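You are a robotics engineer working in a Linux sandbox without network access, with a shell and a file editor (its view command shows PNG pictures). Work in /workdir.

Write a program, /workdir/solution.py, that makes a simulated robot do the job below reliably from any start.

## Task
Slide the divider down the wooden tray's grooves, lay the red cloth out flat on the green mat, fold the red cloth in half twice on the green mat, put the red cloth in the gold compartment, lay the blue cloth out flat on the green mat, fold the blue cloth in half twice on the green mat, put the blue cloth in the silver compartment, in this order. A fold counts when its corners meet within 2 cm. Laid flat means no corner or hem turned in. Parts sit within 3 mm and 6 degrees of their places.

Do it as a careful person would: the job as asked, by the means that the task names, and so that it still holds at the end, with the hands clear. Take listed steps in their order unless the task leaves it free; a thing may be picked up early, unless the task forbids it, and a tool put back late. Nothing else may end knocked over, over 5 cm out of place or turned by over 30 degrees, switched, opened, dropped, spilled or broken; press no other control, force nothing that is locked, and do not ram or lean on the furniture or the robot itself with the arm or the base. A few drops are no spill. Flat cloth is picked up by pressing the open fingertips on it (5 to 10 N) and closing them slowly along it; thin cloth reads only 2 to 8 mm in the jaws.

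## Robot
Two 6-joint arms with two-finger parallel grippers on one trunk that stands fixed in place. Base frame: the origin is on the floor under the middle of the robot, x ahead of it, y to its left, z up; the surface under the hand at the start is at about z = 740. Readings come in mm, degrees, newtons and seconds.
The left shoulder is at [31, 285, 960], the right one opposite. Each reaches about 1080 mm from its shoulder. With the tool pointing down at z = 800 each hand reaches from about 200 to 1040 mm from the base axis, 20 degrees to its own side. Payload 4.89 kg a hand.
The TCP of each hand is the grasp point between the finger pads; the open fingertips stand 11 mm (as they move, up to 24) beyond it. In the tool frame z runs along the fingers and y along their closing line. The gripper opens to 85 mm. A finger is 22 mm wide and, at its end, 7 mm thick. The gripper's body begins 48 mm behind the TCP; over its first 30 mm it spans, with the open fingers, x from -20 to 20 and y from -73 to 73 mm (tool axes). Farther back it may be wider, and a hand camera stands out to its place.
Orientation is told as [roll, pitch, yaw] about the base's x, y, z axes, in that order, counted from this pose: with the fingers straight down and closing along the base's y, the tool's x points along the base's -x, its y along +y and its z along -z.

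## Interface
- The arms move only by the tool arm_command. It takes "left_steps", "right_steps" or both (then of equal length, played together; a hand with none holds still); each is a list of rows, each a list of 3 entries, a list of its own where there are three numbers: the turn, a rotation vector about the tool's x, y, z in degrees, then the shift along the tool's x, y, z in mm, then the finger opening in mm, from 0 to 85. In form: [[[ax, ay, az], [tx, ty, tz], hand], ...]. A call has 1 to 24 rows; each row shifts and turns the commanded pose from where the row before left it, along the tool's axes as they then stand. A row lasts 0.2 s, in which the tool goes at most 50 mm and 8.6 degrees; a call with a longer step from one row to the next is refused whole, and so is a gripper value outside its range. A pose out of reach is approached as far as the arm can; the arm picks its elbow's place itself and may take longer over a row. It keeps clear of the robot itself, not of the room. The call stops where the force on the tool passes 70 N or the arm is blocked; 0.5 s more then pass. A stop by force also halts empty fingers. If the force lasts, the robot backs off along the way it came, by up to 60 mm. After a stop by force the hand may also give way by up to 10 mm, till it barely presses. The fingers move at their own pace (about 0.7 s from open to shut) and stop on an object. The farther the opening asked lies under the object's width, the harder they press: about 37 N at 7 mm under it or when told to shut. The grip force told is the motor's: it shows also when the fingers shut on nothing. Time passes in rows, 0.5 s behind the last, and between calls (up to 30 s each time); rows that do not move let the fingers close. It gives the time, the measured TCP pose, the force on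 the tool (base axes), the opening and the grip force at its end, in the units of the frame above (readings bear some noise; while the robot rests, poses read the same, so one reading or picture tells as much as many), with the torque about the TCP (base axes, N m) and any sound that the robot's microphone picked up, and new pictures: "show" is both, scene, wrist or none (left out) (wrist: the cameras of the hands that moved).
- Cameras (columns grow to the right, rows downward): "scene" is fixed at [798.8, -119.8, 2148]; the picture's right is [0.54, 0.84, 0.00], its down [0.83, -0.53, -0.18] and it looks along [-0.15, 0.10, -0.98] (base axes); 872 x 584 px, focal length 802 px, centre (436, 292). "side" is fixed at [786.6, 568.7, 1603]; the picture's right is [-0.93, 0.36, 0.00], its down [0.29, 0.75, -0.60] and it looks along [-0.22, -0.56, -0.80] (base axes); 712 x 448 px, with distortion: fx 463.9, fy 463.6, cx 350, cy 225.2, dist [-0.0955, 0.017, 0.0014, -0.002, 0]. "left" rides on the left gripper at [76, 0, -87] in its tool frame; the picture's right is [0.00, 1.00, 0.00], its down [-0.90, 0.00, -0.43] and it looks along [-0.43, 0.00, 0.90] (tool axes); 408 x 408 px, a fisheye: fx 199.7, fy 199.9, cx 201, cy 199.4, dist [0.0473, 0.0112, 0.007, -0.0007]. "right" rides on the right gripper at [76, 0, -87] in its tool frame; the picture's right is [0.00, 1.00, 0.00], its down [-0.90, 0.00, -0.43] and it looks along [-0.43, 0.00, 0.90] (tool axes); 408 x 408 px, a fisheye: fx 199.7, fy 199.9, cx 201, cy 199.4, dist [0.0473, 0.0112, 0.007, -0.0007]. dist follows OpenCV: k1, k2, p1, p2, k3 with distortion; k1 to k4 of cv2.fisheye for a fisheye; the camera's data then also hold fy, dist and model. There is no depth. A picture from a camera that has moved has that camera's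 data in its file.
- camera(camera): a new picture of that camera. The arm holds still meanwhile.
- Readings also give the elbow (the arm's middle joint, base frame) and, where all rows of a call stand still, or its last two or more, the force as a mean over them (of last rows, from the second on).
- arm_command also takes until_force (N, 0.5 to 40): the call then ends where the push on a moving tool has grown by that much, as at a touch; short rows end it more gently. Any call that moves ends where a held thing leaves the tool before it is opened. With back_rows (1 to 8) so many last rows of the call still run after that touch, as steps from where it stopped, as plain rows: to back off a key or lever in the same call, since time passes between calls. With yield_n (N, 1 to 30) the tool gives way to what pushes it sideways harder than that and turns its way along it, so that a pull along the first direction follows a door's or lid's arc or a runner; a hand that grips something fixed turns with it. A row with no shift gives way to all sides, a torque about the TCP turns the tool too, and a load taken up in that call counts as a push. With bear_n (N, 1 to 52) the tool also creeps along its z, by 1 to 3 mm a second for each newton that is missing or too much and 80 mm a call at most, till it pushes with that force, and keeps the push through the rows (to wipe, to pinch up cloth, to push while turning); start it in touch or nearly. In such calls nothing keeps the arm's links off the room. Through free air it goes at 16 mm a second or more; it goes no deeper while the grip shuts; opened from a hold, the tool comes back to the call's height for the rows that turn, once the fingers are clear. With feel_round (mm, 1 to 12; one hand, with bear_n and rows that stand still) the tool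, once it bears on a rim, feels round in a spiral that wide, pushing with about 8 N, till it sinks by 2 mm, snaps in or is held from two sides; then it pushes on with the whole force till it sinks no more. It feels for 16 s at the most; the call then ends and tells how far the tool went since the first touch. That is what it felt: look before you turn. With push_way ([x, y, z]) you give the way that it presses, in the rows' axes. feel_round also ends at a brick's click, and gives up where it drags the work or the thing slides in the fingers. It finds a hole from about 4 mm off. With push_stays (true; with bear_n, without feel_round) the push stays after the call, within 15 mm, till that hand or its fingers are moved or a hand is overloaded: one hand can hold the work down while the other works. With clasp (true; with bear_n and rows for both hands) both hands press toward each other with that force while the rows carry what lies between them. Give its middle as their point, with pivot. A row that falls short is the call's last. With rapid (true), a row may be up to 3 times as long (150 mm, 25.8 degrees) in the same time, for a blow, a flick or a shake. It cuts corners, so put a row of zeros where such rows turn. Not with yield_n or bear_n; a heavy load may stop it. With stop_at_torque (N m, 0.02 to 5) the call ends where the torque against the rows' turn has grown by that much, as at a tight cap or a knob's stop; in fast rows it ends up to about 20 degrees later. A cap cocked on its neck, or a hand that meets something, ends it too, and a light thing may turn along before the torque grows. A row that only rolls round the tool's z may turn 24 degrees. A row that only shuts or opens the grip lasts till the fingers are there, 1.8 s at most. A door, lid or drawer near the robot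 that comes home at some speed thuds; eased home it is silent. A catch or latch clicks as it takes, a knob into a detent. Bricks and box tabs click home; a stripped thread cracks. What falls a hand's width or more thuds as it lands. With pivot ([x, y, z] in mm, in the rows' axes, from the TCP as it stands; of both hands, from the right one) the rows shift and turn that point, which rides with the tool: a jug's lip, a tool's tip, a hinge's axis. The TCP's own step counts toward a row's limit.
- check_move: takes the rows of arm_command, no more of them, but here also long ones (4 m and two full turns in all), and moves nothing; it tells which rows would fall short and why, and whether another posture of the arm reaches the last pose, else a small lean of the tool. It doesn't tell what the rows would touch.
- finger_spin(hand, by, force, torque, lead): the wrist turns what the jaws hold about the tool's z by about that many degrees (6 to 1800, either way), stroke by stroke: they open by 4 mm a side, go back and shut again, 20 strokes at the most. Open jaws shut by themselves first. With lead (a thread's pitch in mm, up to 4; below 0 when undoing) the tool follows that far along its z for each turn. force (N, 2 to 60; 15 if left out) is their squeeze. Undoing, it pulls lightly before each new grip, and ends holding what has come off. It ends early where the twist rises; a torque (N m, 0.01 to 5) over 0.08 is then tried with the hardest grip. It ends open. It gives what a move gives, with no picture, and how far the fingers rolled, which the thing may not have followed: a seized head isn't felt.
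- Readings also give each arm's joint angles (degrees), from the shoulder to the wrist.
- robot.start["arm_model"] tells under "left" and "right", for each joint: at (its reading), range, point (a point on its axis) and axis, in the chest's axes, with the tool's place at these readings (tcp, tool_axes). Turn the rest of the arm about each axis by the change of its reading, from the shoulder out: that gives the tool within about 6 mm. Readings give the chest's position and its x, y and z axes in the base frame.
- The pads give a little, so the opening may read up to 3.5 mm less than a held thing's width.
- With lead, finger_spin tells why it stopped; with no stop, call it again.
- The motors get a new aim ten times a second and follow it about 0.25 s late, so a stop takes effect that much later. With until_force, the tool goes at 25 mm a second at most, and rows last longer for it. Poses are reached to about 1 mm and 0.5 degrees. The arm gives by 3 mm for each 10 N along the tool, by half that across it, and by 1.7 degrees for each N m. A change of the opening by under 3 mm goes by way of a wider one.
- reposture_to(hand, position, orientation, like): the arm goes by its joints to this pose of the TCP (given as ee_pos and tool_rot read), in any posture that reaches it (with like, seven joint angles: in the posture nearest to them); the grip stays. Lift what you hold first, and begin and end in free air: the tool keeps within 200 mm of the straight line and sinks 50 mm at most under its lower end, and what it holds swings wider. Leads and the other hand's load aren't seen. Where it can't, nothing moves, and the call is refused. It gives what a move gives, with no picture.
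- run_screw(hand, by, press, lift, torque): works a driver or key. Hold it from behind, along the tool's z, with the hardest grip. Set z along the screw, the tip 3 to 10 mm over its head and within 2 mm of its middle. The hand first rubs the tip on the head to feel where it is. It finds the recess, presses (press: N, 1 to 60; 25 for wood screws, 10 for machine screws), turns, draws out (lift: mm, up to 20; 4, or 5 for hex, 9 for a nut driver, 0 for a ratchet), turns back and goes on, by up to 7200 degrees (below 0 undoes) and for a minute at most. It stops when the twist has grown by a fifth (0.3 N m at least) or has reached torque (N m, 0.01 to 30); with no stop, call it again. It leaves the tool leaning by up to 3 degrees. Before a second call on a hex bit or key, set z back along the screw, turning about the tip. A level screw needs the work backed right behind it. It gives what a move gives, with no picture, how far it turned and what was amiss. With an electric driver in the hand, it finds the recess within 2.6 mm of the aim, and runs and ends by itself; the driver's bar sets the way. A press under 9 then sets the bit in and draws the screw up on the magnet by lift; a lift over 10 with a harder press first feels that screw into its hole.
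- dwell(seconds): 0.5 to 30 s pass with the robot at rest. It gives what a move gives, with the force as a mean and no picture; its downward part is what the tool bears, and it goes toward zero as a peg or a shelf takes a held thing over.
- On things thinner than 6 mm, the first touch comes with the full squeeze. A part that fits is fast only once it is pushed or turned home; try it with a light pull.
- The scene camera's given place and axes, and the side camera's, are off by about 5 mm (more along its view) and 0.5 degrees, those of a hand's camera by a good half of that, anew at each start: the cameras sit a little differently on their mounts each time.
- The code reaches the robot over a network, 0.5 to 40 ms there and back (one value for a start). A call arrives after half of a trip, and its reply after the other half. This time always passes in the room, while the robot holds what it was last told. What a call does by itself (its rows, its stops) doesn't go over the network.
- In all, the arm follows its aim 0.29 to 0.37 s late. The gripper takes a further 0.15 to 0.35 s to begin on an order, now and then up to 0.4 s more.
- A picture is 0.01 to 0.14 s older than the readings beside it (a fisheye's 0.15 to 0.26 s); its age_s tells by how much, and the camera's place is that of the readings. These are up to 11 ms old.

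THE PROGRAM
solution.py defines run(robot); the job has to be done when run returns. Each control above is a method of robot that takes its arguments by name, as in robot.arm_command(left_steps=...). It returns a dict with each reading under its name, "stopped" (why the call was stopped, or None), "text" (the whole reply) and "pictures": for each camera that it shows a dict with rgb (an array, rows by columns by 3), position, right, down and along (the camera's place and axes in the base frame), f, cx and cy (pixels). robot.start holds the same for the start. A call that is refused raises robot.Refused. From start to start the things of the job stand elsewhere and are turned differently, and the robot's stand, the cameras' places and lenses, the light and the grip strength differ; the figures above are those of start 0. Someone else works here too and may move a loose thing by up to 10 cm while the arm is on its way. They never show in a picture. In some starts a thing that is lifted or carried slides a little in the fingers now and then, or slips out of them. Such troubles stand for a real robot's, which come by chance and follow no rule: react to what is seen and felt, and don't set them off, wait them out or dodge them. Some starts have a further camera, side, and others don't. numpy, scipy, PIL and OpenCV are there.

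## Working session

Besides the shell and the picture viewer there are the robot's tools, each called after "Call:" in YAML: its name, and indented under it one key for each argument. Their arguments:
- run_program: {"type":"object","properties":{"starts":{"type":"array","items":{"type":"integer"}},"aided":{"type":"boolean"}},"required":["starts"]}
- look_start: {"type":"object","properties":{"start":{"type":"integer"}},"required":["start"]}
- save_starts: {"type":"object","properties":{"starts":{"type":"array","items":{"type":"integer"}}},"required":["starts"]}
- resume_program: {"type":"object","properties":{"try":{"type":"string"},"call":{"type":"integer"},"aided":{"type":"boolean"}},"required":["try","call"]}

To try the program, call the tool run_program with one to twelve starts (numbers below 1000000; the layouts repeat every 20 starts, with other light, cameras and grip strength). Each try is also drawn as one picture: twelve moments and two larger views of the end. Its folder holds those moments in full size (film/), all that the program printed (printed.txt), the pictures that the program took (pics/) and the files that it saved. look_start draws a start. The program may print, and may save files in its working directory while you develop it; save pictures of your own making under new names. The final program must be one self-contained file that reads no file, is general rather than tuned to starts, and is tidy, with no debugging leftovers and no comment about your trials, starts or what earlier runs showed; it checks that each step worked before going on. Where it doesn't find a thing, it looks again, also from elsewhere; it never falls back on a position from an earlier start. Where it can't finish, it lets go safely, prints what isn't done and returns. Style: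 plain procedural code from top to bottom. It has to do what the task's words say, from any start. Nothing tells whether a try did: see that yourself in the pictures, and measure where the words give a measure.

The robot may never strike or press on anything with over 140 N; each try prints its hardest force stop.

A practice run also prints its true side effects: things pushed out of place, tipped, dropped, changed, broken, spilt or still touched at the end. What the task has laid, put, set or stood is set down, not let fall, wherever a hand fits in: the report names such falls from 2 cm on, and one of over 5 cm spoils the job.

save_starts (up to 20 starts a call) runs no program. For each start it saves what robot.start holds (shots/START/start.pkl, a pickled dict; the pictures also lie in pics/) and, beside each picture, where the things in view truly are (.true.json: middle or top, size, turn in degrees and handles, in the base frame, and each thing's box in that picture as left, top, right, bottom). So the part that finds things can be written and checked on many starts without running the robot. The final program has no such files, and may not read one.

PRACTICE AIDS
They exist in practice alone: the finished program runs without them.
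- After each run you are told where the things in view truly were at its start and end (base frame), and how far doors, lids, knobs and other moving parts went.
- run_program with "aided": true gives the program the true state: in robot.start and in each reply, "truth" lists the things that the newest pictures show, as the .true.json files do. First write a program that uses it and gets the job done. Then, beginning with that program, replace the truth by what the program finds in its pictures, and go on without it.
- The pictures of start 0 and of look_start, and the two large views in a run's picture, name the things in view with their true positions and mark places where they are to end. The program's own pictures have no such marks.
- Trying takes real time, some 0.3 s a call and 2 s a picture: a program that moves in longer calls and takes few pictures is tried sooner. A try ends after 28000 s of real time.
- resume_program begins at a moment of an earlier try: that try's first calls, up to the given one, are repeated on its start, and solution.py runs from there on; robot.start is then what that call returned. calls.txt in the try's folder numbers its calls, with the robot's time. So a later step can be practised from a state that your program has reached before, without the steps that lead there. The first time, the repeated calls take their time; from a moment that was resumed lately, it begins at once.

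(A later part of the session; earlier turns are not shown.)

```bash
cd /workdir; cat src/b_cloth.py
```

```text
# ---------------------------------------------------------------- seeing cloth

CLOTH = 254.0                   # side of a cloth
PINCH = 28.0                    # opening from which a ridge is gathered
MAT_HALF = np.array([175.0, 195.0])
STEEPEST = 0.4                  # least share of y in the line between the two hands


def nearest_patch(picture, colour, xy, half, height, within):
    patches = outlines(coloured(picture, top_view(picture, xy, half, height), colour), xy, 5000)
    patches = [patch for patch in patches if distance(patch.mean(0), xy) < within]
    return min(patches, key=lambda patch: distance(patch.mean(0), xy), default=None)


def cloth_in(picture, colour):
    outline = nearest_patch(picture, colour, state['mat'], 550, 15, 440)
    return None if outline is None else outline.mean(0)


def look_at_cloth(colour, xy, height=195.0, thickness=2.0, tag=''):
    """The outline of the cloth round xy, or None."""
    picture = view_from('left' if xy[1] > 150 else 'right', xy + [55, 0], height)
    outline = nearest_patch(picture, colour, xy, 280, thickness, 120)
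    keep(picture, xy, colour, outline, tag)  #dbg
    return outline


def find_cloth(colour, tag=''):
    """The cloth's outline, on the mat or wherever else it lies; or None."""
    outline = look_at_cloth(colour, state['mat'], tag=tag)
    for _ in range(3):
        rough = search(cloth_in, colour) if outline is None else None
        if rough is None:
            break
        outline = look_at_cloth(colour, rough, 170, tag='pile')
    return outline


def straight_run(outline, start, sign):
    """Index of the point up to which the outline runs straight on from a corner."""
    count = len(outline)
    length = 12
    while length < min(300, count // 2):
        part = outline[(start + sign * np.arange(3, length + 4)) % count]
        if np.abs((part - part[0]) @ across(unit(part[-1] - part[0]))).max() > 2.5 + 0.025 * length:
            break
        length += 4
    part = outline[(start + sign * np.arange(3, length)) % count]
    aside = across(unit(part[max(5, len(part) - 25)] - part[0]))
    reach = (part - part[0]) @ unit(part[-1] - part[0]) - 3 * np.abs((part - part[0]) @ aside)
    return (start + sign * (3 + np.argmax(reach))) % count


def find_corners(outline):
    """The outline's corners; the lower the doubt, the more one looks like a corner of the cloth itself."""
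    count = len(outline)
    before, after = outline - np.roll(outline, 12, 0), np.roll(outline, -12, 0) - outline
    bend = wrap(angle_of(after.T) - angle_of(before.T))
    corners = []
    for i in range(count):
        if bend[i] < min(40, bend.max()) or bend[i] < bend[np.arange(i - 10, i + 11) % count].max():
            continue
        a = fit_line(outline[np.arange(i - 26, i - 3) % count])
        b = fit_line(outline[np.arange(i + 4, i + 27) % count])
        inner = 180 - wrap(angle_of(b[1]) - angle_of(a[1]))
        tip = crossing(a, b) if 35 < inner < 145 else outline[i]
        blunt = distance(tip, outline[i])
        tip = tip if blunt <= 5 else outline[i]
        ends = [outline[straight_run(outline, i, sign)] for sign in (-1, 1)]
        shortest = min(distance(end, tip) for end in ends)
        doubt = (abs(inner - 90) / 12 + max(0, blunt - 2) / 1.5 + max(0, a[2] + b[2] - 1.2)
                 - min(shortest, 100) / 50)
        corners.append(dict(index=i, tip=tip, ends=ends, ways=[-a[1], b[1]], into=unit(b[1] - a[1]), doubt=doubt))
    return corners


def four_corners(outline):
    """Corners of a roughly four-sided outline, anticlockwise, and how far each side strays from straight."""
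    middle, way, _, _ = bounding_box(outline)
    ends = [np.argmax((outline - middle) @ turned(way, 45 + 90 * k)) for k in range(4)]
    sides = [np.roll(outline, -a, 0)[:(b - a) % len(outline) + 1] for a, b in zip(ends, ends[1:] + ends[:1])]
    if min(len(side) for side in sides) < 50:
        return outline[ends], np.full(4, 99.0)
    lines = [fit_line(side[6:-6]) for side in sides]
    corners = np.array([crossing(lines[k - 1], lines[k]) for k in range(4)])
    return corners, np.array([line[2] for line in lines])


def side_middles(corners):
    return (corners + np.roll(corners, -1, 0)) / 2


def measures(outline):
    """Width and length of a four-sided outline, its worst flaw and how far it is out of square, all in mm."""
    corners, strays = four_corners(outline)
    middles = side_middles(corners)
    width, length = sorted([distance(middles[0], middles[2]), distance(middles[1], middles[3])])
    blunt = [np.linalg.norm(outline - corner, axis=1).min() - 3 for corner in corners]
    askew = abs(distance(corners[0], corners[2]) - distance(corners[1], corners[3]))
    log('MEASURES', width, length, 'stray', strays, 'blunt', np.array(blunt) + 3, 'askew', askew, 'sides', np.linalg.norm(corners - np.roll(corners, -1, 0), axis=1))  #dbg
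    return width, length, max(*strays, *blunt), askew


def nearest(outline, xy):
    return outline[np.argmin(np.linalg.norm(outline - xy, axis=1))]


def worst_flaw(outline):
    """How far a spread cloth falls short of its full square, in mm; where it does, and the way into the cloth."""
    if coverage(outline) < 0.88:
        return np.inf, None, None
    corners, strays = four_corners(outline)
    flaws = []
    for k, corner in enumerate(corners):
        blunt = distance(corner, nearest(outline, corner))
        flaws.append((1.6 * blunt - 1, nearest(outline, corner), unit(corners[k - 2] - corner)))
        for share in (0.13, 0.3, 0.5, 0.7, 0.87):
            here, opposite = (nearest(outline, corners[i] + (corners[j] - corners[i]) * share)
                              for i, j in ((k - 1, k), (k - 2, k - 3)))
            short = CLOTH - 3 - distance(here, opposite) - max(0, strays[k - 3] - strays[k - 1]) / 10
            flaws.append((max(short, 1.3 * strays[k - 1] + short / 100), here, unit(opposite - here)))
    flaw, spot, inward = max(flaws, key=lambda flaw: flaw[0])
    askew = abs(distance(corners[0], corners[2]) - distance(corners[1], corners[3]))
    log('UNEVEN', 'blunt', np.array([distance(c, nearest(outline, c)) for c in corners]), 'stray', strays, 'worst', flaw, spot, inward, 'askew', askew)  #dbg
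    return max(flaw, askew / 2), spot, inward


def edge_ahead(outline, xy, way):
    """Where a finger that goes from xy along way leaves the cloth."""
    track = (outline - xy)[np.abs((outline - xy) @ across(way)) < HALF_FINGER] @ way
    return xy + way * np.percentile(track[track > 0], 75)


def coverage(outline):
    return area(outline) / CLOTH**2


def on_mat(outline):
    return (np.abs(outline - state['mat']) < MAT_HALF).all()


def is_halved(outline):
    width, length, flaw, askew = measures(outline)
    corners = four_corners(outline)[0]
    ends = np.sort(np.linalg.norm(corners - np.roll(corners, -1, 0), axis=1))[:2]
    return 116 < ends[0] and ends[1] < 134 and 240 < length < 262 and flaw < 11 and askew < 16


def is_quartered(outline):
    width, length, flaw, askew = measures(outline)
    return 112 < width and length < 138 and flaw < 9.5 and askew < 14


# ---------------------------------------------------------------- gripping cloth

def tip_pose(xy, height, axes, opening=None):
    """Waypoint with the fingertips this high over the mat."""
    return at(xy, state['z'] + height + HALF_FINGER * abs(axes[2, 0])) - axes[:, 2] * TIP, axes, opening


def tip_of(hand):
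    return (place_of(hand) + axes_of(hand)[:, 2] * TIP)[:2]


def bear(hands, force, **options):
    return move({h: [(None, None, None)] * 2 for h in hands}, bear_n=force, **options)


def lift_off(hands):
    move({h: [shifted(h, z=15), shifted(h, z=60), shifted(h, z=100, opening=85)] for h in hands})


def touch(spots, opening, force):
    """Sets the fingertips down on spots, given as {hand: (xy, axes)}, and presses. True once they all bear."""
    if settle({h: [tip_pose(xy - axes[:2, 2] * 60, 110, axes, opening), tip_pose(xy, 45, axes, opening)]
               for h, (xy, axes) in spots.items()}):
        lift_off(spots)
        return False
    if not move({h: [tip_pose(xy, height, axes, opening) for height in (12, 4)] for h, (xy, axes) in spots.items()}):
        for _ in range(4):
            bear(spots, force)
            if min(state['reply'][h + '_wrist_force'][2] for h in spots) > 0.5 * force:
                return True
    lift_off(spots)
    return False


def holds(hands):
    return all(state['grip'][h] == 0 and opening_of(h) > 0.8 for h in hands)


def squeeze(hands):
    """Shuts the fingers anew where they have come to rest with too little force."""
    for wider in (4.5, 6, 7.5):
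        weak = [h for h in hands if holds([h]) and state['reply'][h + '_gripper_force'] < 13]
        if weak:
            before = [(opening_of(h), state['reply'][h + '_gripper_force']) for h in weak]  #dbg
            move({h: [(None, None, max(wider, opening_of(h) - 1))] for h in weak}, rest=1)
            move({h: [(None, None, 0)] for h in weak}, rest=1)
            log('SQUEEZE', wider, before, [(opening_of(h), state['reply'][h + '_gripper_force']) for h in weak])  #dbg


def pinch(spots, opening, force=7, pinned=(0, 0)):
    """Gathers a ridge of cloth between the fingers. The finger on the side of pinned stays where it is."""
    if not touch(spots, opening, force):
        state['missed'] += [xy for xy, _ in spots.values()]
        log('PINCH', 'no touch')  #dbg
        return False
    log('MOMENT', [(state['reply'][h + '_moment'], state['reply'][h + '_wrist_force']) for h in spots])  #dbg
    stages = np.linspace(opening, 0, round(opening / 5.5) + 1)[1:]
    move({h: [shifted(h, np.multiply(pinned, (opening - stage) / 2), opening=stage) for stage in stages]
          for h in spots}, rest=2, bear_n=force)
    if max(opening_of(h) for h in spots) > 3.2:
        move({h: [shifted(h, z=3)] for h in spots}, rest=3)
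    squeeze(spots)
    log('PINCH', [opening_of(h) for h in spots], [round(state['reply'][h + '_gripper_force']) for h in spots])  #dbg
    state['missed'] += [spots[h][0] for h in spots if not holds([h])]
    return holds(spots)


def iron_out(hands, opening, outward=(0, 0), pull=0.0):
    """Lets go of ridges by smoothing them down, then draws the cloth outward by pull."""
    hands = [h for h in hands if state['grip'][h] == 0]
    if hands:
        bear(hands, 4)
        move({h: [shifted(h, np.multiply(outward, stage / 2), opening=stage) for stage in np.linspace(0, opening, 7)[1:]]
              + [shifted(h, np.multiply(outward, opening / 2 + pull))] for h in hands}, step=7, rest=1, bear_n=4)
        lift_off(hands)


def foothold(outline, xy, closing, opening):
    """The place nearest to xy at which both fingertips stand on the cloth."""
    feet = [closing * end * (opening / 2 + 5) + across(closing) * side * 7 for end in (1, -1) for side in (1, -1)]
    shifts = [heading(turn) * reach for reach in range(0, 25, 3) for turn in range(0, 360, 15)]
    contour = outline.astype(np.float32)
    return next((xy + shift for shift in shifts
                 if all(cv2.pointPolygonTest(contour, tuple(xy + shift + foot), False) > 0 for foot in feet)), xy)


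def misses_near(xy):
    return sum(distance(xy, spot) < 40 for spot in state['missed'])


def left_first(a, b):
    return (a, b) if a[1] > b[1] else (b, a)


def side_by_side(a, b, leans=None, tilt=0.0):
    """Spots for both hands, closing across the line from b to a and leaning apart where they are close."""
    along = unit(a - b)
    if leans is None:
        leans = [np.clip((135 - distance(a, b)) / 4, 0, 18)] * 2
    turn = angle_of(along) - 90
    return {h: (xy, tilted(along, tilt) @ tilted(across(along), lean * SIDE[h]) @ down(turn - 90 * SIDE[h]))
            for h, xy, lean in zip(HANDS, (a, b), leans)}, turn


def carry(spots, stations, **options):
    """Moves both hands as a pair. A station is: middle, height, turn of the pair, span, tilt."""
    first_turn = angle_of(spots['left'][0] - spots['right'][0]) - 90
    ways = {h: [] for h in HANDS}
    for middle, height, turn, span, tilt in stations:
        along = heading(90 + turn)
        for h in HANDS:
            axes = tilted(along, tilt) @ yawed(turn - first_turn) @ spots[h][1]
            ways[h].append(tip_pose(middle + SIDE[h] * along * span / 2, height, axes))
    return move(ways, **options)


def stroke(xy, way, length, opening, force=5):
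    """Presses on the cloth and draws its top layer along."""
    hand = 'right'
    move({other(hand): [parked(other(hand))]})
    if touch({hand: (xy, down(wrap(angle_of(way), 180, 60)))}, opening, force):
        move({hand: [shifted(hand, way * length)]}, step=5, rest=1, bear_n=force)
        lift_off([hand])


def slide(a, b, shift, turn=0.0):
    """Presses on two points of the cloth and slides it over the mat."""
    spots, _ = side_by_side(*left_first(a, b))
    if touch(spots, 4, 5):
        arms = {h: place_of(h)[:2] - (a + b) / 2 for h in HANDS}
        move({h: [(place_of(h) + at(shift * part + turned(arm, turn * part) * (1 + part / 80) - arm, 0),
                   yawed(turn * part) @ axes_of(h), None) for part in (1 / 3, 2 / 3, 1)] for h, arm in arms.items()},
             step=9, rest=1, bear_n=5)
        lift_off(HANDS)


# ---------------------------------------------------------------- laying flat

def room_at(xy):
    """Distance from the tray's walls and its divider."""
    middle, way = state['tray']
    x, y = np.abs([(xy - middle) @ way, (xy - middle) @ across(way)])
    beyond = np.array([x, y]) - np.array(TRAY) / 2
    return np.linalg.norm(np.maximum(beyond, 0)) if beyond.max() > 0 else min(x, -beyond.max() - WALL)


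def best_grip(outline, corners):
    """Where one hand should take the cloth, and the way into the cloth from there."""
    middle = outline.mean(0)
    grips = [(c['tip'] + c['into'] * (28 + 10 * min(misses_near(c['tip']), 3)), c['into'],
              c['doubt'] - distance(c['tip'], middle) / 60 + 2 * misses_near(c['tip'])) for c in corners]
    grips += [(point + unit(middle - point) * 28, unit(middle - point), 6 + 2 * misses_near(point))
              for point in outline[::25]]
    return min(grips, key=lambda grip: grip[2] + 5 * max(0, 50 - room_at(grip[0]))
               + 6 * (distance(grip[0], state['dropped']) < 70) + state['dice'].uniform(0, state['tries'] / 2))[:2]


def shake_out(outline, xy, into):
    """Hangs the cloth from one point, shakes it and draws it out across the mat."""
    hand = 'left' if xy[1] > state['mat'][1] else 'right'
    misses = misses_near(xy)
    yaw = wrap(angle_of(into) + 90 * (1 + misses % 2), 180, -30 * SIDE[hand])
    opening = PINCH + 4 + (8 * min(misses, 3) if room_at(xy) > 70 else 0)
    if room_at(xy) > 70:
        xy = foothold(outline, xy, heading(yaw + 90), opening)
    move({hand: [tip_pose(xy, 140, down(yaw), opening)], other(hand): [parked(other(hand))]})
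    if not pinch({hand: (xy, down(yaw))}, opening):
        return iron_out([hand], opening)
    way = unit([1, SIDE[hand]])
< truncated 28 characters >y) - angle_of(into))
    if abs(yaw + turn + 30 * SIDE[hand]) > 130:
        turn -= 180 * np.sign(turn)
    high, start, end = state['mat'] - way * 90, state['mat'] - way * 165, state['mat'] + way * 150
    axes = down(yaw + turn)
    move({hand: [tip_pose(xy, 140, down(yaw)), tip_pose((xy + high) / 2, 320, down(yaw + turn / 2)),
                 tip_pose(high, 370, axes)]})
    if holds([hand]):
        move({hand: [shifted(hand, z=40), shifted(hand, z=-30)] * 2 + [shifted(hand)]}, step=150, rapid=True)
    move({hand: [tip_pose(start, 320, axes), tip_pose(end - way * 30, 26, axes), tip_pose(end, 8, axes)]}, step=40)
    iron_out([hand], opening + 6)
    state.update(missed=[], dropped=end)


def best_hem(outline, corners):
    """The most promising piece of hem for two hands: its ends, the left one first, and the way into the cloth."""
    best, best_score = None, 0
    for corner in corners:
        for k in (0, 1):
            ends = [(corner['ends'][k], None)]
            ends += [(c['tip'], c) for c in corners if c is not corner and c['doubt'] < 2.5
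                     and (c['index'] - corner['index']) * (2 * k - 1) % len(outline) < 1.2 * CLOTH]
            for end, second in ends:
                length = distance(end, corner['tip'])
                if corner['doubt'] > 1.5 + 3 * (coverage(outline) > 0.7) or not 105 < length < 1.05 * CLOTH:
                    continue
                along = unit(end - corner['tip'])
                steep = abs(along[1]) < STEEPEST
                if along @ corner['ways'][k] < 0.8 or (second and -along @ second['ways'][1 - k] < 0.8):
                    continue
                if (steep and coverage(outline) < 0.5) or min(room_at(end), room_at(corner['tip'])) < 30:
                    continue
                score = (length / 60 - corner['doubt'] + 3 * (coverage(outline) > 0.7) - 1.2 * steep
                         + (0.5 - second['doubt'] + np.clip((length - 200) / 12, 0, 4.2) if second else 0)
                         - 3.5 * (misses_near(end) + misses_near(corner['tip']))
                         + state['dice'].uniform(-1, 1) * state['tries'] / 10)
                if score > best_score:
                    pair = left_first(corner['tip'], end if second else end - along * 6)
                    best, best_score = (*pair, across(along) * (2 * k - 1)), score
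    return best


def bring_round(outline, turn):
    """Turns the cloth where it lies and slides it to the middle of the mat."""
    middle, along = outline.mean(0), heading(90 - turn / 2)
    aside = np.abs((outline - middle) @ across(along))
    a, b = (outline[np.argmax((outline - middle) @ way - 2 * aside)] - way * 26 for way in (along, -along))
    log('ROUND', turn)  #dbg
    if distance(a, b) > 75:
        slide(a, b, state['mat'] - (a + b) / 2 - turned(bounding_box(outline)[0] - (a + b) / 2, turn), turn)


def lay_by_hem(outline, a, b, inward):
    """Hangs the cloth from a hem with both hands and draws it down onto the mat. Returns the way it was drawn."""
    along = unit(a - b)
    opening = PINCH + 7 * min(2, misses_near(a) + misses_near(b))
    a, b = (foothold(outline, xy + inward * (8 + opening / 2), inward, opening)
            for xy in (a - along * 14, b + along * 14))
    if distance(a, b) < 72:
        state['missed'] += [a, b]
        return None
    spots, turn = side_by_side(a, b)
    if not pinch(spots, opening):
        again = {h: (xy + inward * 12, axes) for h, (xy, axes) in spots.items() if not holds([h])}
        if len(again) > 1 or not pinch(again, opening + 8):
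            return iron_out(HANDS, opening)
    middle, span = (a + b) / 2, distance(a, b) - 1
    way = -np.sign(inward @ heading(turn)) * heading(0)
    hang = CLOTH - opening - 8
    end = state['mat'] + way * (CLOTH / 2 - opening + (35 if span > 0.75 * CLOTH else -8))
    start = end - way * (hang + 85)
    high = state['mat'] - way * 80
    top = hang + (25 if span > 0.75 * CLOTH else 75)
    carry(spots, [(middle, 40, turn, span, 0), (middle, 110, turn, span, 0),
                  ((middle + high) / 2, top, turn / 2, span, 0), (high, top, 0, span, 0)], rest=1)
    if span < CLOTH - 37 and holds(HANDS):
        carry(spots, [(high, top, 0, 1.1 * CLOTH, 0)], until_force=3)
        log('SPAN', distance(tip_of('left'), tip_of('right')) - 4, 'from', span)  #dbg
        span = distance(tip_of('left'), tip_of('right')) - 4
    carry(spots, [(start, top, 0, span, 0), (start, hang + 18, 0, span, 0), (start + way * 45, hang - 5, 0, span, 0),
                  (end - way * 20, 45, 0, span, 0), (end + way * 8, 24, 0, span, 0)], step=35, rest=1)
    carry(spots, [(end - way * 8, 6, 0, span, 0)], step=10)
    iron_out(HANDS, opening, way, variant('pull', 0, 12))
    state.update(missed=[], dropped=end)
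    return way


def smooth(outline, drawn):
    """Draws the cloth back by the two corners that trailed, which rolls out the hem that led."""
    corners, strays = four_corners(outline)
    k = np.argmin(side_middles(corners) @ drawn)
    a, b = corners[k], corners[(k + 1) % 4]
    along, inward = unit(b - a), across(unit(b - a))
    length = min(75, MAT_HALF[0] - 8 - max(abs(corner[0] - state['mat'][0]) for corner in (a, b)))
    if coverage(outline) < 0.78 or strays[k] > 15 or length < 20:
        return False
    log('SMOOTH', length)  #dbg
    slide(a + inward * 10 + along * 14, b + inward * 10 - along * 14, -inward * length)
    return True


def unroll(spot, inward, depth, under):
    """Strokes out a corner or a piece of hem that is caught under the cloth, or on top of it."""
    log('UNROLL', spot, inward, depth, under)  #dbg
    force = variant('force_u', 5, 8)
    if under:
        stroke(spot + inward * 6, inward, min(depth + 25, 65), 0, force)
    else:
        stroke(spot + inward * min(depth, 20), -inward, min(depth + 25, 65), 0, force)


def lay_flat(colour, drawn):
    """Works the cloth until it lies flat on the mat; returns its outline, or None."""
    state.update(missed=[], dropped=np.zeros(2))
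    nearly, stroked = 0, False
    for state['tries'] in range(60):
        budget()  #dbg
        outline = find_cloth(colour, tag='it%d' % state['tries'])
        if outline is None:
            return None
        flaw, spot, inward = worst_flaw(outline)
        log('FLAW', 99 if flaw > 99 else flaw, coverage(outline))  #dbg
        if drawn is not None and flaw > 5 and smooth(outline, drawn):
            drawn = None
        elif flaw < min(8 + nearly, 11):
            if on_mat(outline):
                return outline
            drawn = bring_round(outline, -wrap(angle_of(bounding_box(outline)[1]), 90))
        elif nearly and not stroked and coverage(outline) > 0.925:
            drawn, stroked = unroll(spot, inward, flaw, nearly % 3 != 0), True
        else:
            corners = find_corners(outline)
            hem = best_hem(outline, corners) if distance(outline.mean(0), state['mat']) < 160 else None
            log('HEM', hem)  #dbg
            if hem is not None and abs(hem[2][0]) < STEEPEST:
                drawn = bring_round(outline, wrap(45 * np.sign(hem[2][1]) - angle_of(hem[2])))
                continue
            nearly, stroked = nearly + (stroked or coverage(outline) > 0.925), False
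            drawn = lay_by_hem(outline, *hem) if hem else shake_out(outline, *best_grip(outline, corners))
    return None


# ---------------------------------------------------------------- folding and putting away

def cross_line(outline, along):
    """The middles of the two opposite sides of a four-sided outline, the one towards along first."""
    middles = side_middles(four_corners(outline)[0])
    k = np.argmax(middles @ along)
    return middles[k], middles[k - 2]


def fold(spots, opening, new_turn):
    """Lifts the pinched middle line so that both halves hang, and draws them down onto the mat."""
    a, b = (spots[h][0] for h in HANDS)
    middle, span, turn = (a + b) / 2, distance(a, b) - 1, angle_of(a - b) - 90
    way, hang = -heading(new_turn), (CLOTH - opening) / 2
    end = state['mat'] + way * (CLOTH / 4 - opening / 2)
    start = end - way * (hang + 75)
    carry(spots, [(middle, 40, turn, span, 0)], step=35, rest=new_turn == 0)
    if new_turn == 0: save(snap('left'), 'lifted')  #dbg
    carry(spots, [(middle, hang + 20, turn, span, 0), (start, hang + 20, new_turn, span, 0)], step=35, rest=1)
    carry(spots, [(start + way * 45, hang - 3, new_turn, span, -8), (end - way * 30, 25, new_turn, span, -34),
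                  (end, 11 + 3 * (new_turn == 0), new_turn, span, -38)], step=25, rest=1)
    move({h: [(None, None, 14), (None, None, 14), shifted(h, way * (opening / 2 + 8), 6),
              shifted(h, way * (opening / 2 + 31), 40), shifted(h, way * (opening / 2 + 31), 110)] for h in HANDS})


def fold_once(outline):
    opening = variant('opening1', 34, 38)
    a, b = cross_line(outline, heading(90))
    along = unit(a - b)
    aside = -across(along) * variant('shift1', 1)
    spots, _ = side_by_side(a - along * 14 + aside, b + along * 14 + aside)
    if not pinch(spots, opening):
        return iron_out(HANDS, opening)
    fold(spots, opening, 45)


def bare_margin(outline):
    """Draws the middle of the strip's top layer towards the crease, which bares a margin of the lower layer."""
    a, b = cross_line(outline, heading(45))
    stroke(b + unit(a - b) * 32, unit(b - a), variant('slide', 8, 12), 40)


def fold_again(outline):
    """Halves the strip. The left hand leans, so that its fingertips bear on the margin of the lower layer."""
    opening = variant('opening2', 42, 36)
    a, b = cross_line(outline, heading(45))
    along = unit(a - b)
    middle = (a + b) / 2
    a, b = (np.mean([edge_ahead(outline, middle + across(along) * side * opening / 2, way) for side in (-1, 1)], 0)
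            for way in (along, -along))
    lean = 30
    inset = variant('inset', 1, 3)
    spots, _ = side_by_side(a - along * (inset + HALF_FINGER * np.cos(np.radians(lean))), b + along * 13, (lean, 6))
    log('EDGE', a, along)  #dbg
    if not pinch(spots, opening):
        return iron_out(HANDS, opening)
    fold(spots, opening, 0)


def compartment(side):
    """Middle of the gold (-1) or silver (1) compartment."""
    middle, way = state['tray']
    return middle + side * way * (TRAY[0] / 4 - 2)


def stow(outline, side):
    """Takes the packet by its crease and draws it over the rim into a compartment. False if it stays on the mat."""
    opening = variant('opening3', 28)
    near, far = cross_line(outline, heading(180))
    outward, depth = unit(near - far), distance(near, far)
    a, b = cross_line(outline, heading(90))
    a, b = (edge_ahead(outline, xy, outward) - outward * (opening / 2 - 3)
            for xy in (a + unit(b - a) * 17, b + unit(a - b) * 15))
    spots, turn = side_by_side(a, b, (6, 16), -3)
    if not pinch(spots, opening, force=8, pinned=-outward):
        return iron_out(HANDS, opening, outward)
    middle, span, hang = (a + b) / 2 - outward * opening / 2, distance(a, b), depth - opening + 3
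    top = hang + DIVIDER_TOP + 20
    carry(spots, [(middle - outward * 15, 40, turn, span, 0), (middle - outward * 55, hang + 20, turn, span, 0),
                  (middle - outward * 55, top, turn, span, 0)], step=30, rest=1)
    goal, turn = state['mat'], 0
    if holds(HANDS):
        goal, turn = compartment(side), wrap(angle_of(state['tray'][1]), 90)
    way = -heading(turn)
    if variant('path', 'rim') == 'rim':
        stations = [(-100, hang + DIVIDER_TOP + 4, -28), (-70, hang + RIM - 22, -24), (-5, 55, -12)]
    else:
        stations = [(-62, hang + 14, -22), (-35, hang - 12, -18), (15, 35, -10)]
    stations.append((hang - depth / 2 + 2, FLOOR + 12, -4))
    carry(spots, [(goal - way * 30, top, turn, span, -24)], step=30, rest=1)
    carry(spots, [(goal + way * stations[0][0], stations[0][1], turn, span, stations[0][2])], step=16, rest=2)
    state['aim'] = {h: measured(h) for h in HANDS}
    carry(spots, [(goal + way * run, height, turn, span, tilt) for run, height, tilt in stations[1:]], step=16, rest=2)
    move({h: [shifted(h, way * stage / 2, opening=stage) for stage in (10, 16, 22)] + [(None, None, None)] * 3
          + [shifted(h, way * 13, 10), shifted(h, way * 22, 32), shifted(h, way * 22, 100)] for h in HANDS})
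    return True


def is_stowed(colour, side):
    goal = compartment(side)
    outline = look_at_cloth(colour, goal, 140, FLOOR + 8, tag='stowed')
    if outline is not None: closeup(outline[np.argmax(outline @ [1, 1])], 45, 0, 50, 'tray', -45)  #dbg
    return outline is not None and measures(outline)[1] < 150 and distance(bounding_box(outline)[0], goal) < 25


def unfold(outline):
    """Takes a badly folded cloth by the free edge or the free corner of its top layer and spreads it."""
    corners = four_corners(outline)[0]
    if coverage(outline) > 0.8:
        return None
    if coverage(outline) > 0.44:
        k = np.argmax(side_middles(corners) @ heading(45))
        a, b = corners[k], corners[(k + 1) % 4]
        inward = across(unit(b - a))
        return lay_by_hem(outline, *left_first(a + inward * 6, b + inward * 6), inward)
    corner = outline[np.argmax(outline @ heading(45))]
    return shake_out(outline, corner - heading(45) * 42, -heading(45))


def fold_twice(colour, outline):
    """Returns the cloth's outline after both folds, or after the one that has gone wrong."""
    fold_once(outline)
    outline = look_at_cloth(colour, state['mat'], 195, 3, tag='once')
    if outline is None or not is_halved(outline):
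        return outline
    bare_margin(outline)
    outline = look_at_cloth(colour, state['mat'], 195, 3, tag='bared')
    closeup(cross_line(outline, heading(45))[0], 45, 15, 30, 'strip')  #dbg
    for _ in range(3):
        if outline is None or not is_halved(outline):
            break
        fold_again(outline)
        outline = look_at_cloth(colour, state['mat'], 195, 3, tag='after')
    if outline is not None and area(outline) < 22000:
        outline = look_at_cloth(colour, outline.mean(0), 140, 8, tag='again')
    return outline


def pack(colour, side):
    """Lays a cloth flat, folds it twice and puts it away; starts afresh whenever a step has gone wrong."""
    drawn = None
    for _ in range(8):
        outline = lay_flat(colour, drawn)
        if outline is None:
            return False
        outline = fold_twice(colour, outline)
        for _ in range(3):
            if outline is None or not is_quartered(outline):
                break
            closeup(outline[np.argmax(outline @ [1, 1])], 45, 28, 34, 'packet')  #dbg
            if not look_at_tray():
                return False
            if stow(outline, side):
                if is_stowed(colour, side):
                    return True
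                outline = None
                break
            outline = look_at_cloth(colour, outline.mean(0), 140, 8, tag='again')
        drawn = None if outline is None else unfold(outline)
    return False
```

```bash
cd /workdir; cat src/dbg.py src/e15.py src/e13.py src/z_run.py; cat tr.py ed.py; grep -n "way = unit(\[1" -A2 src/b_cloth.py
```

```text
IDS = {(530.2, 182.0): 0, (530.0, 182.6): 1, (558.9, 203.3): 2, (680.9, 247.4): 3, (683.3, 234.6): 4, (526.0, 194.1): 5, (579.3, 181.5): 6, (397.5, 591.0): 7, (559.1, 234.7): 8, (583.7, 130.8): 9, (514.0, 223.3): 10, (542.5, 141.5): 11}  #dbg
def which(robot):  #dbg
    p = robot.start['left_ee_pos']  #dbg
    return IDS[min(IDS, key=lambda k: abs(k[0] - p[0]) + abs(k[1] - p[1]))]  #dbg
def truth(name):  #dbg
    return next((t for t in state['truth'] if t['name'] == name), None)  #dbg
def keep(picture, xy, colour, outline, tag, marks=()):  #dbg
    n = state['n'] = state.get('n', 0) + 1  #dbg
    t = truth(colour + ' cloth')  #dbg
    pickle.dump(dict(pic=picture, xy=xy, colour=colour, truth=t, tag=tag), open('v%02d.pkl' % n, 'wb'))  #dbg
    im = top_view(picture, xy, 280, 2)[:, :, ::-1].astype(np.uint8).copy()  #dbg
    for q in marks:  #dbg
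        cv2.circle(im, tuple(int(v) for v in (q - xy + 280)[::-1]), 6, (0, 255, 255), 1)  #dbg
    cv2.putText(im, '%s %s' % (tag, '%.0f' % (t['top_z'] - 741) if t else ''), (100, 92), 0, 1.0, (0, 255, 255), 2)  #dbg
    cv2.imwrite('v%02d.png' % n, im)  #dbg
    log('LOOK', n, tag, *(['area', area(outline), 'box', np.array(bounding_box(outline)[2:]), 'mid', bounding_box(outline)[0]] if outline is not None else []), *(['top', t['top_z']] if t else []))  #dbg
def film(hands, tag):  #dbg
    for h in hands:  #dbg
        pic = snap(h)  #dbg
        im = cv2.resize(pic['rgb'][140:270, 136:266, ::-1], (200, 200), interpolation=cv2.INTER_CUBIC)  #dbg
        im = (255 * (im / 255.0) ** 0.7).astype(np.uint8)  #dbg
        cv2.putText(im, '%s %s %.1f' % (h[0], tag, opening_of(h)), (2, 12), 0, 0.45, (0, 255, 255), 1)  #dbg
        n = state['c'] = state.get('c', 0) + 1  #dbg
        cv2.imwrite('c%02d_%s_%s.png' % (n, tag, h), im)  #dbg
def short(x):  #dbg
    if isinstance(x, (tuple, list)): return [short(y) for y in x]  #dbg
    return np.round(x, 3 if np.abs(x).max() <= 1 else 1).tolist() if isinstance(x, (np.ndarray, float, np.floating)) else x  #dbg
def save(picture, tag):  #dbg
    n = state['s'] = state.get('s', 0) + 1  #dbg
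    pickle.dump(dict(pic=picture, z=state['z'], truth=state['truth']), open('s%02d_%s.pkl' % (n, tag), 'wb'))  #dbg
def variant(name, *choices):  #dbg
    if 'rng' not in state: state['rng'] = np.random.default_rng(int(abs(sum(state['robot'].start['left_ee_pos']) + sum(state['robot'].start['right_ee_pos'])) * 1000))  #dbg
    c = choices[state['rng'].integers(len(choices))]  #dbg
    log('VARIANT', name, c)  #dbg
    return c  #dbg
def budget():  #dbg
    if state['reply']['clock'] > BUDGET: raise RuntimeError('budget')  #dbg
BUDGET = 800  #dbg
def closeup(xy, direction, lean, height, tag, off=22):  #dbg
    axes = tilted(across(heading(direction)), lean) @ down(direction - 180)  #dbg
    pose = tip_pose(xy + heading(direction) * off, height, axes, 85)  #dbg
    move({'left': [(pose[0] + [0, 0, 25], axes, 85), pose], 'right': [parked('right')] * 2}, rest=2)  #dbg
    n = state['q'] = state.get('q', 0) + 1  #dbg
    pickle.dump(dict(pic=snap('left'), xy=xy, direction=direction, lean=lean, look=state['n'], z=state['z']), open('q%03d_%s.pkl' % (n, tag), 'wb'))  #dbg
    move({'left': [shifted('left', z=30)]})  #dbg


def get_ready():
    """Finds the mat and the tray, and checks the hand cameras."""
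    state['mat'] = search(mat_in)
    if state['mat'] is None:
        return False
    for hand in ('right', 'left'):
        calibrate(hand)
    feel_mat()
    return locate_tray()


def run(robot):
    begin(robot)
    steps = [('finding the mat and the tray', get_ready, ()),
             ('sliding the divider down its grooves', lambda: fit_divider() or True, ()),
             ('folding the red cloth and putting it in the gold compartment', pack, ('red', -1)),
             ('folding the blue cloth and putting it in the silver compartment', pack, ('blue', 1))]
    try:
        while steps and steps[0][1](*steps[0][2]):
            steps.pop(0)
    except robot.Refused as refusal:
        print('The robot refused a move:', refusal)
    except Exception:  #dbg
        log(traceback.format_exc())  #dbg
    let_go()
    for name, _, _ in steps:
        print('Not done:', name)


def get_ready():
    """Finds the mat and the tray, and checks the hand cameras."""
    state['mat'] = search(mat_in)
    if state['mat'] is None:
        return False
    for hand in ('right', 'left'):
        calibrate(hand)
    feel_mat()
    return locate_tray()


def run(robot):
    begin(robot)
    steps = [('finding the mat and the tray', get_ready, ()),
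             ('folding the red cloth and putting it in the gold compartment', pack, ('red', -1)),
             ('folding the blue cloth and putting it in the silver compartment', pack, ('blue', 1))]
    try:
        while steps and steps[0][1](*steps[0][2]):
            steps.pop(0)
    except robot.Refused as refusal:
        print('The robot refused a move:', refusal)
    except Exception:  #dbg
        log(traceback.format_exc())  #dbg
    let_go()
    for name, _, _ in steps:
        print('Not done:', name)


def get_ready():
    """Finds the mat and the tray, and checks the hand cameras."""
    state['mat'] = search(mat_in)
    if state['mat'] is None:
        return False
    for hand in ('right', 'left'):
        calibrate(hand)
    feel_mat()
    return locate_tray()


def run(robot):
    begin(robot)
    steps = [('finding the mat and the tray', get_ready, ()),
             ('sliding the divider down its grooves', fit_divider, ()),
             ('folding the red cloth and putting it in the gold compartment', pack, ('red', -1)),
             ('folding the blue cloth and putting it in the silver compartment', pack, ('blue', 1))]
    try:
        while steps and steps[0][1](*steps[0][2]):
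            steps.pop(0)
    except robot.Refused as refusal:
        print('The robot refused a move:', refusal)
    except Exception:  #dbg
        log(traceback.format_exc())  #dbg
    let_go()
    for name, _, _ in steps:
        print('Not done:', name)
import sys,pickle,cv2,numpy as np,glob,re
exec(open('solution.py').read().split('def get_ready')[0])
# tr.py size cols run_start:lo-hi ... : looks with the following pinches drawn
def log(*a): pass
state['z']=741.0
size,cols=int(sys.argv[1]),int(sys.argv[2]); ims=[]; HALF=165
for a in sys.argv[3:]:
    r,ns=a.split(':'); ns=[n for p in ns.split(',') for n in range(int(p.split('-')[0]),int(p.split('-')[-1])+1)]
    L=open(f'runs/{r}/log.txt').read().splitlines(); P={}; n=0; K={}
    for i,l in enumerate(L):
        w=l.split()
        if len(w)<2: continue
        if w[1]=='LOOK': n=int(w[2])
        if w[1] in('SMOOTH','ROUND','UNROLL','FLICK','FLIP'): K[n]=w[1].lower()
        if w[1]=='MOMENT': prev=L[i-1]
        if w[1]=='PINCH' and '[' in l:
            for (h,p,rr,fo,op),o in zip(re.findall(r'\| (\w) e\[.*?\] p(\[.*?\]) r(\[.*?\]) f(\[.*?\]) o([\d.-]+)',prev),eval(re.search(r'\[.*?\]',l)[0])):
                P.setdefault(n,[]).append((np.array(eval(p)),Rotation.from_euler('xyz',eval(rr),degrees=True).as_matrix()@FINGERS_DOWN,float(op),o))
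    for n in ns:
        try: d=pickle.load(open(f'runs/{r}/v{n:02d}.pkl','rb'))
        except FileNotFoundError: continue
        pic=d['pic']; o=nearest_patch(pic,d['colour'],d['xy'],280,2,160)
        if o is None: continue
        m=bounding_box(o)[0]; s=np.linspace(-HALF,HALF,size); im=plane_view(pic,m,heading(0),s,s,2)
        ms=coloured(pic,im,d['colour']); g=im.sum(2); mean=g[ms].mean()
        im=np.clip(im/np.maximum(g,1)[...,None]*np.where(ms,330+1.9*(g-mean)*330/mean,g*300/np.median(g))[...,None],0,255)[:,:,::-1].astype(np.uint8).copy()
        for p,R,op,oo in P.get(n,[]):
            tip=(p+R[:,2]*22)[:2]-m
            for sg in (1,-1):
                q=[(tip+R[:2,0]*x+R[:2,1]*sg*y)*size/2/HALF+size/2 for x,y in ((-11,op/2),(11,op/2),(11,op/2+7),(-11,op/2+7))]
                cv2.polylines(im,[np.array(q)[:,::-1].astype(np.int32)],True,(0,255,255) if oo>.8 else (255,255,255),1)
        cv2.putText(im,'%s:%d %s %s'%(r[1:].replace('_start','.'),n,K.get(n,''),' '.join('%.1f'%p[3] for p in P.get(n,[]))),(2,14),0,0.5,(0,255,255),1); ims.append(im)
    while len(ims)%cols: ims.append(np.zeros((size,size,3),np.uint8))
cv2.imwrite('pics/a.png',np.vstack([np.hstack(ims[i:i+cols]) for i in range(0,len(ims),cols)]))
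import re
def sub(f,a,b,n=1):
    f='/workdir/src/'+f; s=open(f).read(); assert s.count(a)>=1,(f,a); assert n==0 or s.count(a)==n,(f,a,s.count(a)); open(f,'w').write(s.replace(a,b))
def subfn(f,name,new):
    f='/workdir/src/'+f; s=open(f).read(); m=re.search(r'^def %s\(.*?(?=^def |^# -----|^[A-Z_]+ = |\Z)'%name,s,re.S|re.M); assert m,name
    open(f,'w').write(s[:m.start()]+(new.strip('\n')+'\n\n\n' if new else '')+s[m.end():])
324:    way = unit([1, SIDE[hand]])
325-    turn = wrap(angle_of(-way) - angle_of(into))
326-    if abs(yaw + turn + 30 * SIDE[hand]) > 130:
```

```bash
cd /workdir; cat sq.py; cat li.py; cat pv.py; cat qv.py; cat fo.py; ls runs | tail -30; ls runs/020_start3 | head -80
```

```text
import sys,glob,cv2,numpy as np
# sq.py run starts size cols [lo hi]: sequences wrapped
run,starts,size,cols=sys.argv[1],sys.argv[2].split(','),int(sys.argv[3]),int(sys.argv[4])
lo=int(sys.argv[5]) if len(sys.argv)>5 else 0; hi=int(sys.argv[6]) if len(sys.argv)>6 else 999
ims=[]
for s in starts:
    fs=sorted(glob.glob(f'runs/{run}_start{s}/v*.png'),key=lambda f:int(f.split('/v')[-1][:-4]))[lo:hi]
    for f in fs:
        im=cv2.resize(cv2.imread(f)[65:-85,75:-75],(size,size),interpolation=cv2.INTER_AREA)
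        cv2.putText(im,s+':'+f.split('/v')[-1][:-4],(2,size-5),0,0.45,(0,255,255),1); ims.append(im)
    while len(ims)%cols: ims.append(np.zeros((size,size,3),np.uint8))
cv2.imwrite('pics/a.png',np.vstack([np.hstack(ims[i:i+cols]) for i in range(0,len(ims),cols)]))
import sys,glob,pickle,cv2,numpy as np
ims=[]
for g in sys.argv[1:]:
  for d in sorted(glob.glob('runs/'+g),key=lambda d:int(d.split('start')[1].split('_')[0])):
    for f in sorted(glob.glob(d+'/s*_lifted.pkl')):
        im=pickle.load(open(f,'rb'))['pic']['rgb'][150:320,116:286,::-1]
        im=cv2.resize((255*(im/255.)**0.65).astype(np.uint8),(270,270),interpolation=cv2.INTER_CUBIC)
        cv2.putText(im,d[6:8]+'.'+d.split('start')[1]+' '+f.split('/')[-1][:3],(2,16),0,0.6,(0,255,255),2)
        ims.append(im)
while len(ims)%7: ims.append(ims[0]*0)
cv2.imwrite('pics/a.png',np.vstack([np.hstack(ims[i:i+7]) for i in range(0,len(ims),7)]))
import sys,pickle,cv2,numpy as np,glob,re
exec(open('solution.py').read().split('def get_ready')[0])
# pv.py size cols half tagregex globs : sharp top views of tagged looks
size,cols,half=int(sys.argv[1]),int(sys.argv[2]),float(sys.argv[3]); ims=[]
state['z']=741.0
def log(*a): pass
for g in sys.argv[5:]:
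  for r in sorted(glob.glob('runs/'+g),key=lambda d:int(d.split('start')[1].split('_')[0])):
    for n,tag in re.findall(r'LOOK (\d+) (\w+)',open(r+'/log.txt').read()):
        if not re.fullmatch(sys.argv[4],tag): continue
        d=pickle.load(open(f'{r}/v{int(n):02d}.pkl','rb')); pic=d['pic']; h=12 if tag=='stowed' else 6
        o=nearest_patch(pic,d['colour'],d['xy'],280,h,160)
        m=bounding_box(o)[0] if o is not None else d['xy']
        s=np.linspace(-half,half,size); im=plane_view(pic,m,heading(0),s,s,h)
        k=size//4; im=np.clip(im*215/np.percentile(im[k:-k,k:-k].max(2),97),0,255)[:,:,::-1].astype(np.uint8).copy()
        t=d['truth']
        cv2.putText(im,'%s.%s:%s %s t%s'%(r[6:8],r.split('start')[1],n,tag,'%.0f'%(t['top_z']-741) if t else ''),(2,14),0,0.5,(0,255,255),1); ims.append(im)
while len(ims)%cols: ims.append(np.zeros((size,size,3),np.uint8))
cv2.imwrite('pics/a.png',np.vstack([np.hstack(ims[i:i+cols]) for i in range(0,len(ims),cols)]))
import sys,pickle,cv2,numpy as np,glob,re
exec(open('solution.py').read().split('def get_ready')[0])
# qv.py size cols half tag globs : close-ups rectified
size,cols,half=int(sys.argv[1]),int(sys.argv[2]),float(sys.argv[3]); ims=[]
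for g in sys.argv[5:]:
  for r in sorted(glob.glob('runs/'+g),key=lambda d:int(d.split('start')[1].split('_')[0])):
    for f in sorted(glob.glob(r+'/q*.pkl')):
        if not re.search(sys.argv[4],f.split('/')[-1]): continue
        d=pickle.load(open(f,'rb')); pic=d['pic']; state['z']=d['z']
        s=np.linspace(-half,half,size); im=plane_view(pic,d['xy']-12,heading(0),s,s,7)
        im=np.clip(im*215/np.percentile(im[:size//2,:size//2].max(2),90),0,255)[:,:,::-1].astype(np.uint8).copy()
        cv2.putText(im,'%s.%s %s d%d l%d'%(r[6:8],r.split('start')[1],f.split('/')[-1][:8],d['direction'],d['lean']),(2,14),0,0.5,(0,255,255),1); ims.append(im)
while len(ims)%cols: ims.append(np.zeros((size,size,3),np.uint8))
cv2.imwrite('pics/a.png',np.vstack([np.hstack(ims[i:i+cols]) for i in range(0,len(ims),cols)]))
import sys,glob,re
for d in sorted(glob.glob('runs/'+sys.argv[1]),key=lambda d:int(d.split('start')[1].split('_')[0])):
    L=open(d+'/log.txt').read().splitlines(); on=False; out=''
    for i,l in enumerate(L):
        w=l.split()
        if len(w)<2: continue
        if w[1]=='VARIANT' and w[2]=='shift1': on=True; out+='\n  t%s'%w[0]
        if w[1]=='LOOK' and w[3].startswith('it'): on=False
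        if not on: continue
        if w[1]=='VARIANT': out+=' %s=%s'%(w[2],w[3])
        if w[1]=='PINCH': out+=' P'+l.split('PINCH')[1].split('] [')[0]+']'
        if 'EXTRA' in l: out+=' !'+l.split('EXTRA')[1][:60]
        if w[1]=='LOOK':
            m=next((x for x in L[i+1:i+5] if 'MEASURES' in x),'')
            mm=re.search(r'MEASURES (\S+) (\S+) stray (\[.*?\]) blunt (\[.*?\]) askew (\S+)',m)
            if w[3]!='again': out+=' <%s:%s'%(w[3],w[2])+(' %sx%s s%.0f b%.0f a%.0f'%(mm[1],mm[2],max(eval(mm[3])),max(eval(mm[4])),float(mm[5])) if mm else '')+'>'
    print(d[5:],out)
017_start1
017_start2
018_start0
018_start1
018_start3
018_start4
019_start0
019_start1
019_start10
019_start11
019_start2
019_start3
019_start4
019_start5
019_start6
019_start7
019_start8
019_start9
020_start0
020_start1
020_start10
020_start11
020_start2
020_start3
020_start4
020_start5
020_start6
020_start7
020_start8
020_start9
calls.txt
film
film.png
log.txt
pics
printed.txt
q001_strip.pkl
q002_packet.pkl
q003_tray.pkl
q004_strip.pkl
q005_packet.pkl
q006_tray.pkl
s01_search_mat_in.pkl
s02_search_tray_in.pkl
s03_tray.pkl
s04_search_divider_in.pkl
s05_divider.pkl
s06_divider.pkl
s07_hover.pkl
s08_seated.pkl
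s09_search_cloth_in.pkl
s10_lifted.pkl
s11_tray.pkl
s12_search_cloth_in.pkl
s13_lifted.pkl
s14_tray.pkl
solution.py
v01.pkl
v01.png
v02.pkl
v02.png
v03.pkl
v03.png
v04.pkl
v04.png
v05.pkl
v05.png
v06.pkl
v06.png
v07.pkl
v07.png
v08.pkl
v08.png
v09.pkl
v09.png
v10.pkl
v10.png
v11.pkl
v11.png
v12.pkl
v12.png
v13.pkl
v13.png
v14.pkl
v14.png
v15.pkl
v15.png
v16.pkl
v16.png
v17.pkl
v17.png
v18.pkl
v18.png
v19.pkl
v19.png
v20.pkl
v20.png
v21.pkl
v21.png
v22.pkl
v22.png
v23.pkl
v23.png
v24.pkl
v24.png
v25.pkl
v25.png
v26.pkl
v26.png
```

```bash
cd /workdir; python3 fo.py '020_*'; python3 li.py '020_*'
```

```text
020_start0 
020_start1 
020_start2 
  t350.3 shift1=1 P [2.0, 2.1] <once:12 124.6x257.4 s2 b6 a5> slide=12 <bared:13 125.8x256.7 s3 b5 a7> opening2=36 inset=3 P [1.9, 2.6] <after:14 131.4x141.5 s13 b14 a17> P [0.9]
  t660.9 shift1=1 P [2.1, 2.0] <once:25 123.5x258.5 s5 b8 a8> slide=12 <bared:26 125.5x256.9 s8 b11 a7> opening2=36 inset=1 P [1.4, 2.3] <after:27 133.8x138.1 s12 b14 a17> P [2.1]
020_start3 
  t305.9 shift1=1 P [1.6, 1.3] <once:11 124.6x256.1 s2 b4 a1> slide=8 <bared:12 124.5x255.1 s2 b3 a0> opening2=42 inset=3 P [2.9, 2.4] <after:13 125.6x133.0 s3 b6 a2> opening3=28 P [7.5, 2.2] path=rim <stowed:15 121.9x130.2 s10 b14 a35>
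  t543.7 shift1=1 P [1.8, 2.1] <once:22 126.2x256.0 s3 b6 a2> slide=12 <bared:23 127.6x255.5 s2 b4 a1> opening2=42 inset=3 P [2.3, 1.5] <after:24 128.7x134.0 s9 b10 a8> opening3=28 P [2.8, 1.8] path=rim <stowed:26 123.4x125.1 s4 b8 a2>
020_start4 
  t757.2 shift1=1 P [2.1, 1.9] <once:34 123.9x256.1 s2 b4 a1> slide=8 <bared:35 124.3x254.1 s2 b4 a2> opening2=42 inset=3 P [2.2, 1.6] <after:36 152.2x168.5 s24 b39 a94> P [2.2]
020_start5 
  t559.3 shift1=1 P [2.1, 2.1] <once:23 121.9x256.5 s3 b6 a1> slide=8 <bared:24 122.3x255.1 s2 b6 a1> opening2=42 inset=3 P [2.7, 0.4] <after:25 121.5x246.5 s2 b7 a1> opening2=36 inset=3 P [1.6, 1.5] <after:26 148.1x160.2 s16 b41 a100> P [2.0]
020_start6 
  t195.8 shift1=1 P [1.5, 1.4] <once:8 125.0x255.2 s2 b3 a1> slide=8 <bared:9 125.7x253.2 s2 b3 a1> opening2=42 inset=3 P [1.9, 1.9] <after:10 130.7x133.5 s9 b13 a3> P [0.8]
020_start7 
  t235.7 shift1=1 P [1.9, 1.6] <once:9 123.6x258.1 s5 b7 a2> slide=8 <bared:10 124.6x256.6 s4 b8 a4> opening2=36 inset=1 P [1.7, 2.2] <after:11 132.7x140.5 s13 b10 a12> P [1.8]
  t467.4 shift1=1 P [2.0, 1.9] <once:19 125.1x256.3 s3 b4 a2> slide=12 <bared:20 125.4x255.2 s3 b3 a2> opening2=42 inset=1 P [1.7, 2.3] <after:21 129.7x135.4 s11 b12 a11> P [0.9]
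  t798.5 shift1=1 P [2.0, 2.1] <once:34 124.1x257.6 s3 b7 a1> slide=8 <bared:35 124.6x257.2 s3 b6 a2> opening2=42 inset=1 P [1.4, 2.4] <after:36 130.8x136.4 s10 b11 a28> P [2.4]
020_start8 
  t347.7 shift1=1 P [1.9, 2.1] <once:12 123.3x255.6 s3 b6 a4> slide=12 <bared:13 124.2x254.1 s3 b5 a3> opening2=36 inset=1 P [2.5, 2.4] <after:14 125.5x129.0 s1 b3 a2> opening3=28 P [3.0, 8.1] path=rim <stowed:16 125.9x126.3 s8 b10 a2>
  t702.4 shift1=1 P [2.0, 2.0] <once:28 127.1x259.6 s3 b4 a2> slide=12 <bared:29 127.1x258.0 s3 b6 a2> opening2=42 inset=1 P [2.2, 1.7] <after:30 127.5x134.9 s6 b11 a7> opening3=28 P [2.7, 2.6] path=rim <stowed:32 124.1x132.2 s8 b10 a4>
020_start9 
  t244.4 shift1=1 P [1.9, 2.1] <once:9 124.2x256.8 s2 b4 a4> slide=12 <bared:10 125.0x255.4 s2 b4 a3> opening2=42 inset=3 P [2.5, 2.3] <after:11 125.7x129.6 s3 b3 a11> opening3=28 P [3.2, 2.6] path=rim <stowed:13 123.6x124.1 s3 b2 a11>
  t512.4 shift1=1 P [1.8, 2.0] <once:21 127.6x258.9 s2 b3 a3> slide=8 <bared:22 128.3x257.5 s2 b4 a3> opening2=36 inset=3 P [1.8, 2.1] <after:23 129.8x134.2 s2 b4 a4> opening3=28 P [2.2, 2.7] path=rim <stowed:25 127.6x132.1 s6 b6 a31>
020_start10 
  t325.1 shift1=1 P [1.9, 1.6] <once:13 121.9x256.5 s3 b5 a7> slide=12 <bared:14 123.6x254.9 s2 b4 a6> opening2=36 inset=3 P [2.4, 2.5] <after:15 125.6x129.6 s2 b2 a4> opening3=28 P [3.2, 2.4] path=rim <stowed:17 122.5x124.4 s3 b3 a2>
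  t737.7 shift1=1 P [2.2, 2.2] <once:33 125.8x258.4 s2 b5 a1> slide=8 <bared:34 126.5x257.1 s2 b4 a2> opening2=36 inset=3 P [1.5, 2.1] <after:35 134.5x139.6 s16 b16 a15> P [1.4]
020_start11 
  t201.6 shift1=1 P [1.9, 1.9] <once:8 124.8x256.5 s2 b4 a2> slide=8 <bared:9 125.0x255.2 s2 b4 a2> opening2=42 inset=3 P [9.2, 2.4] <after:10 134.8x136.6 s11 b15 a25> P [2.9]
```

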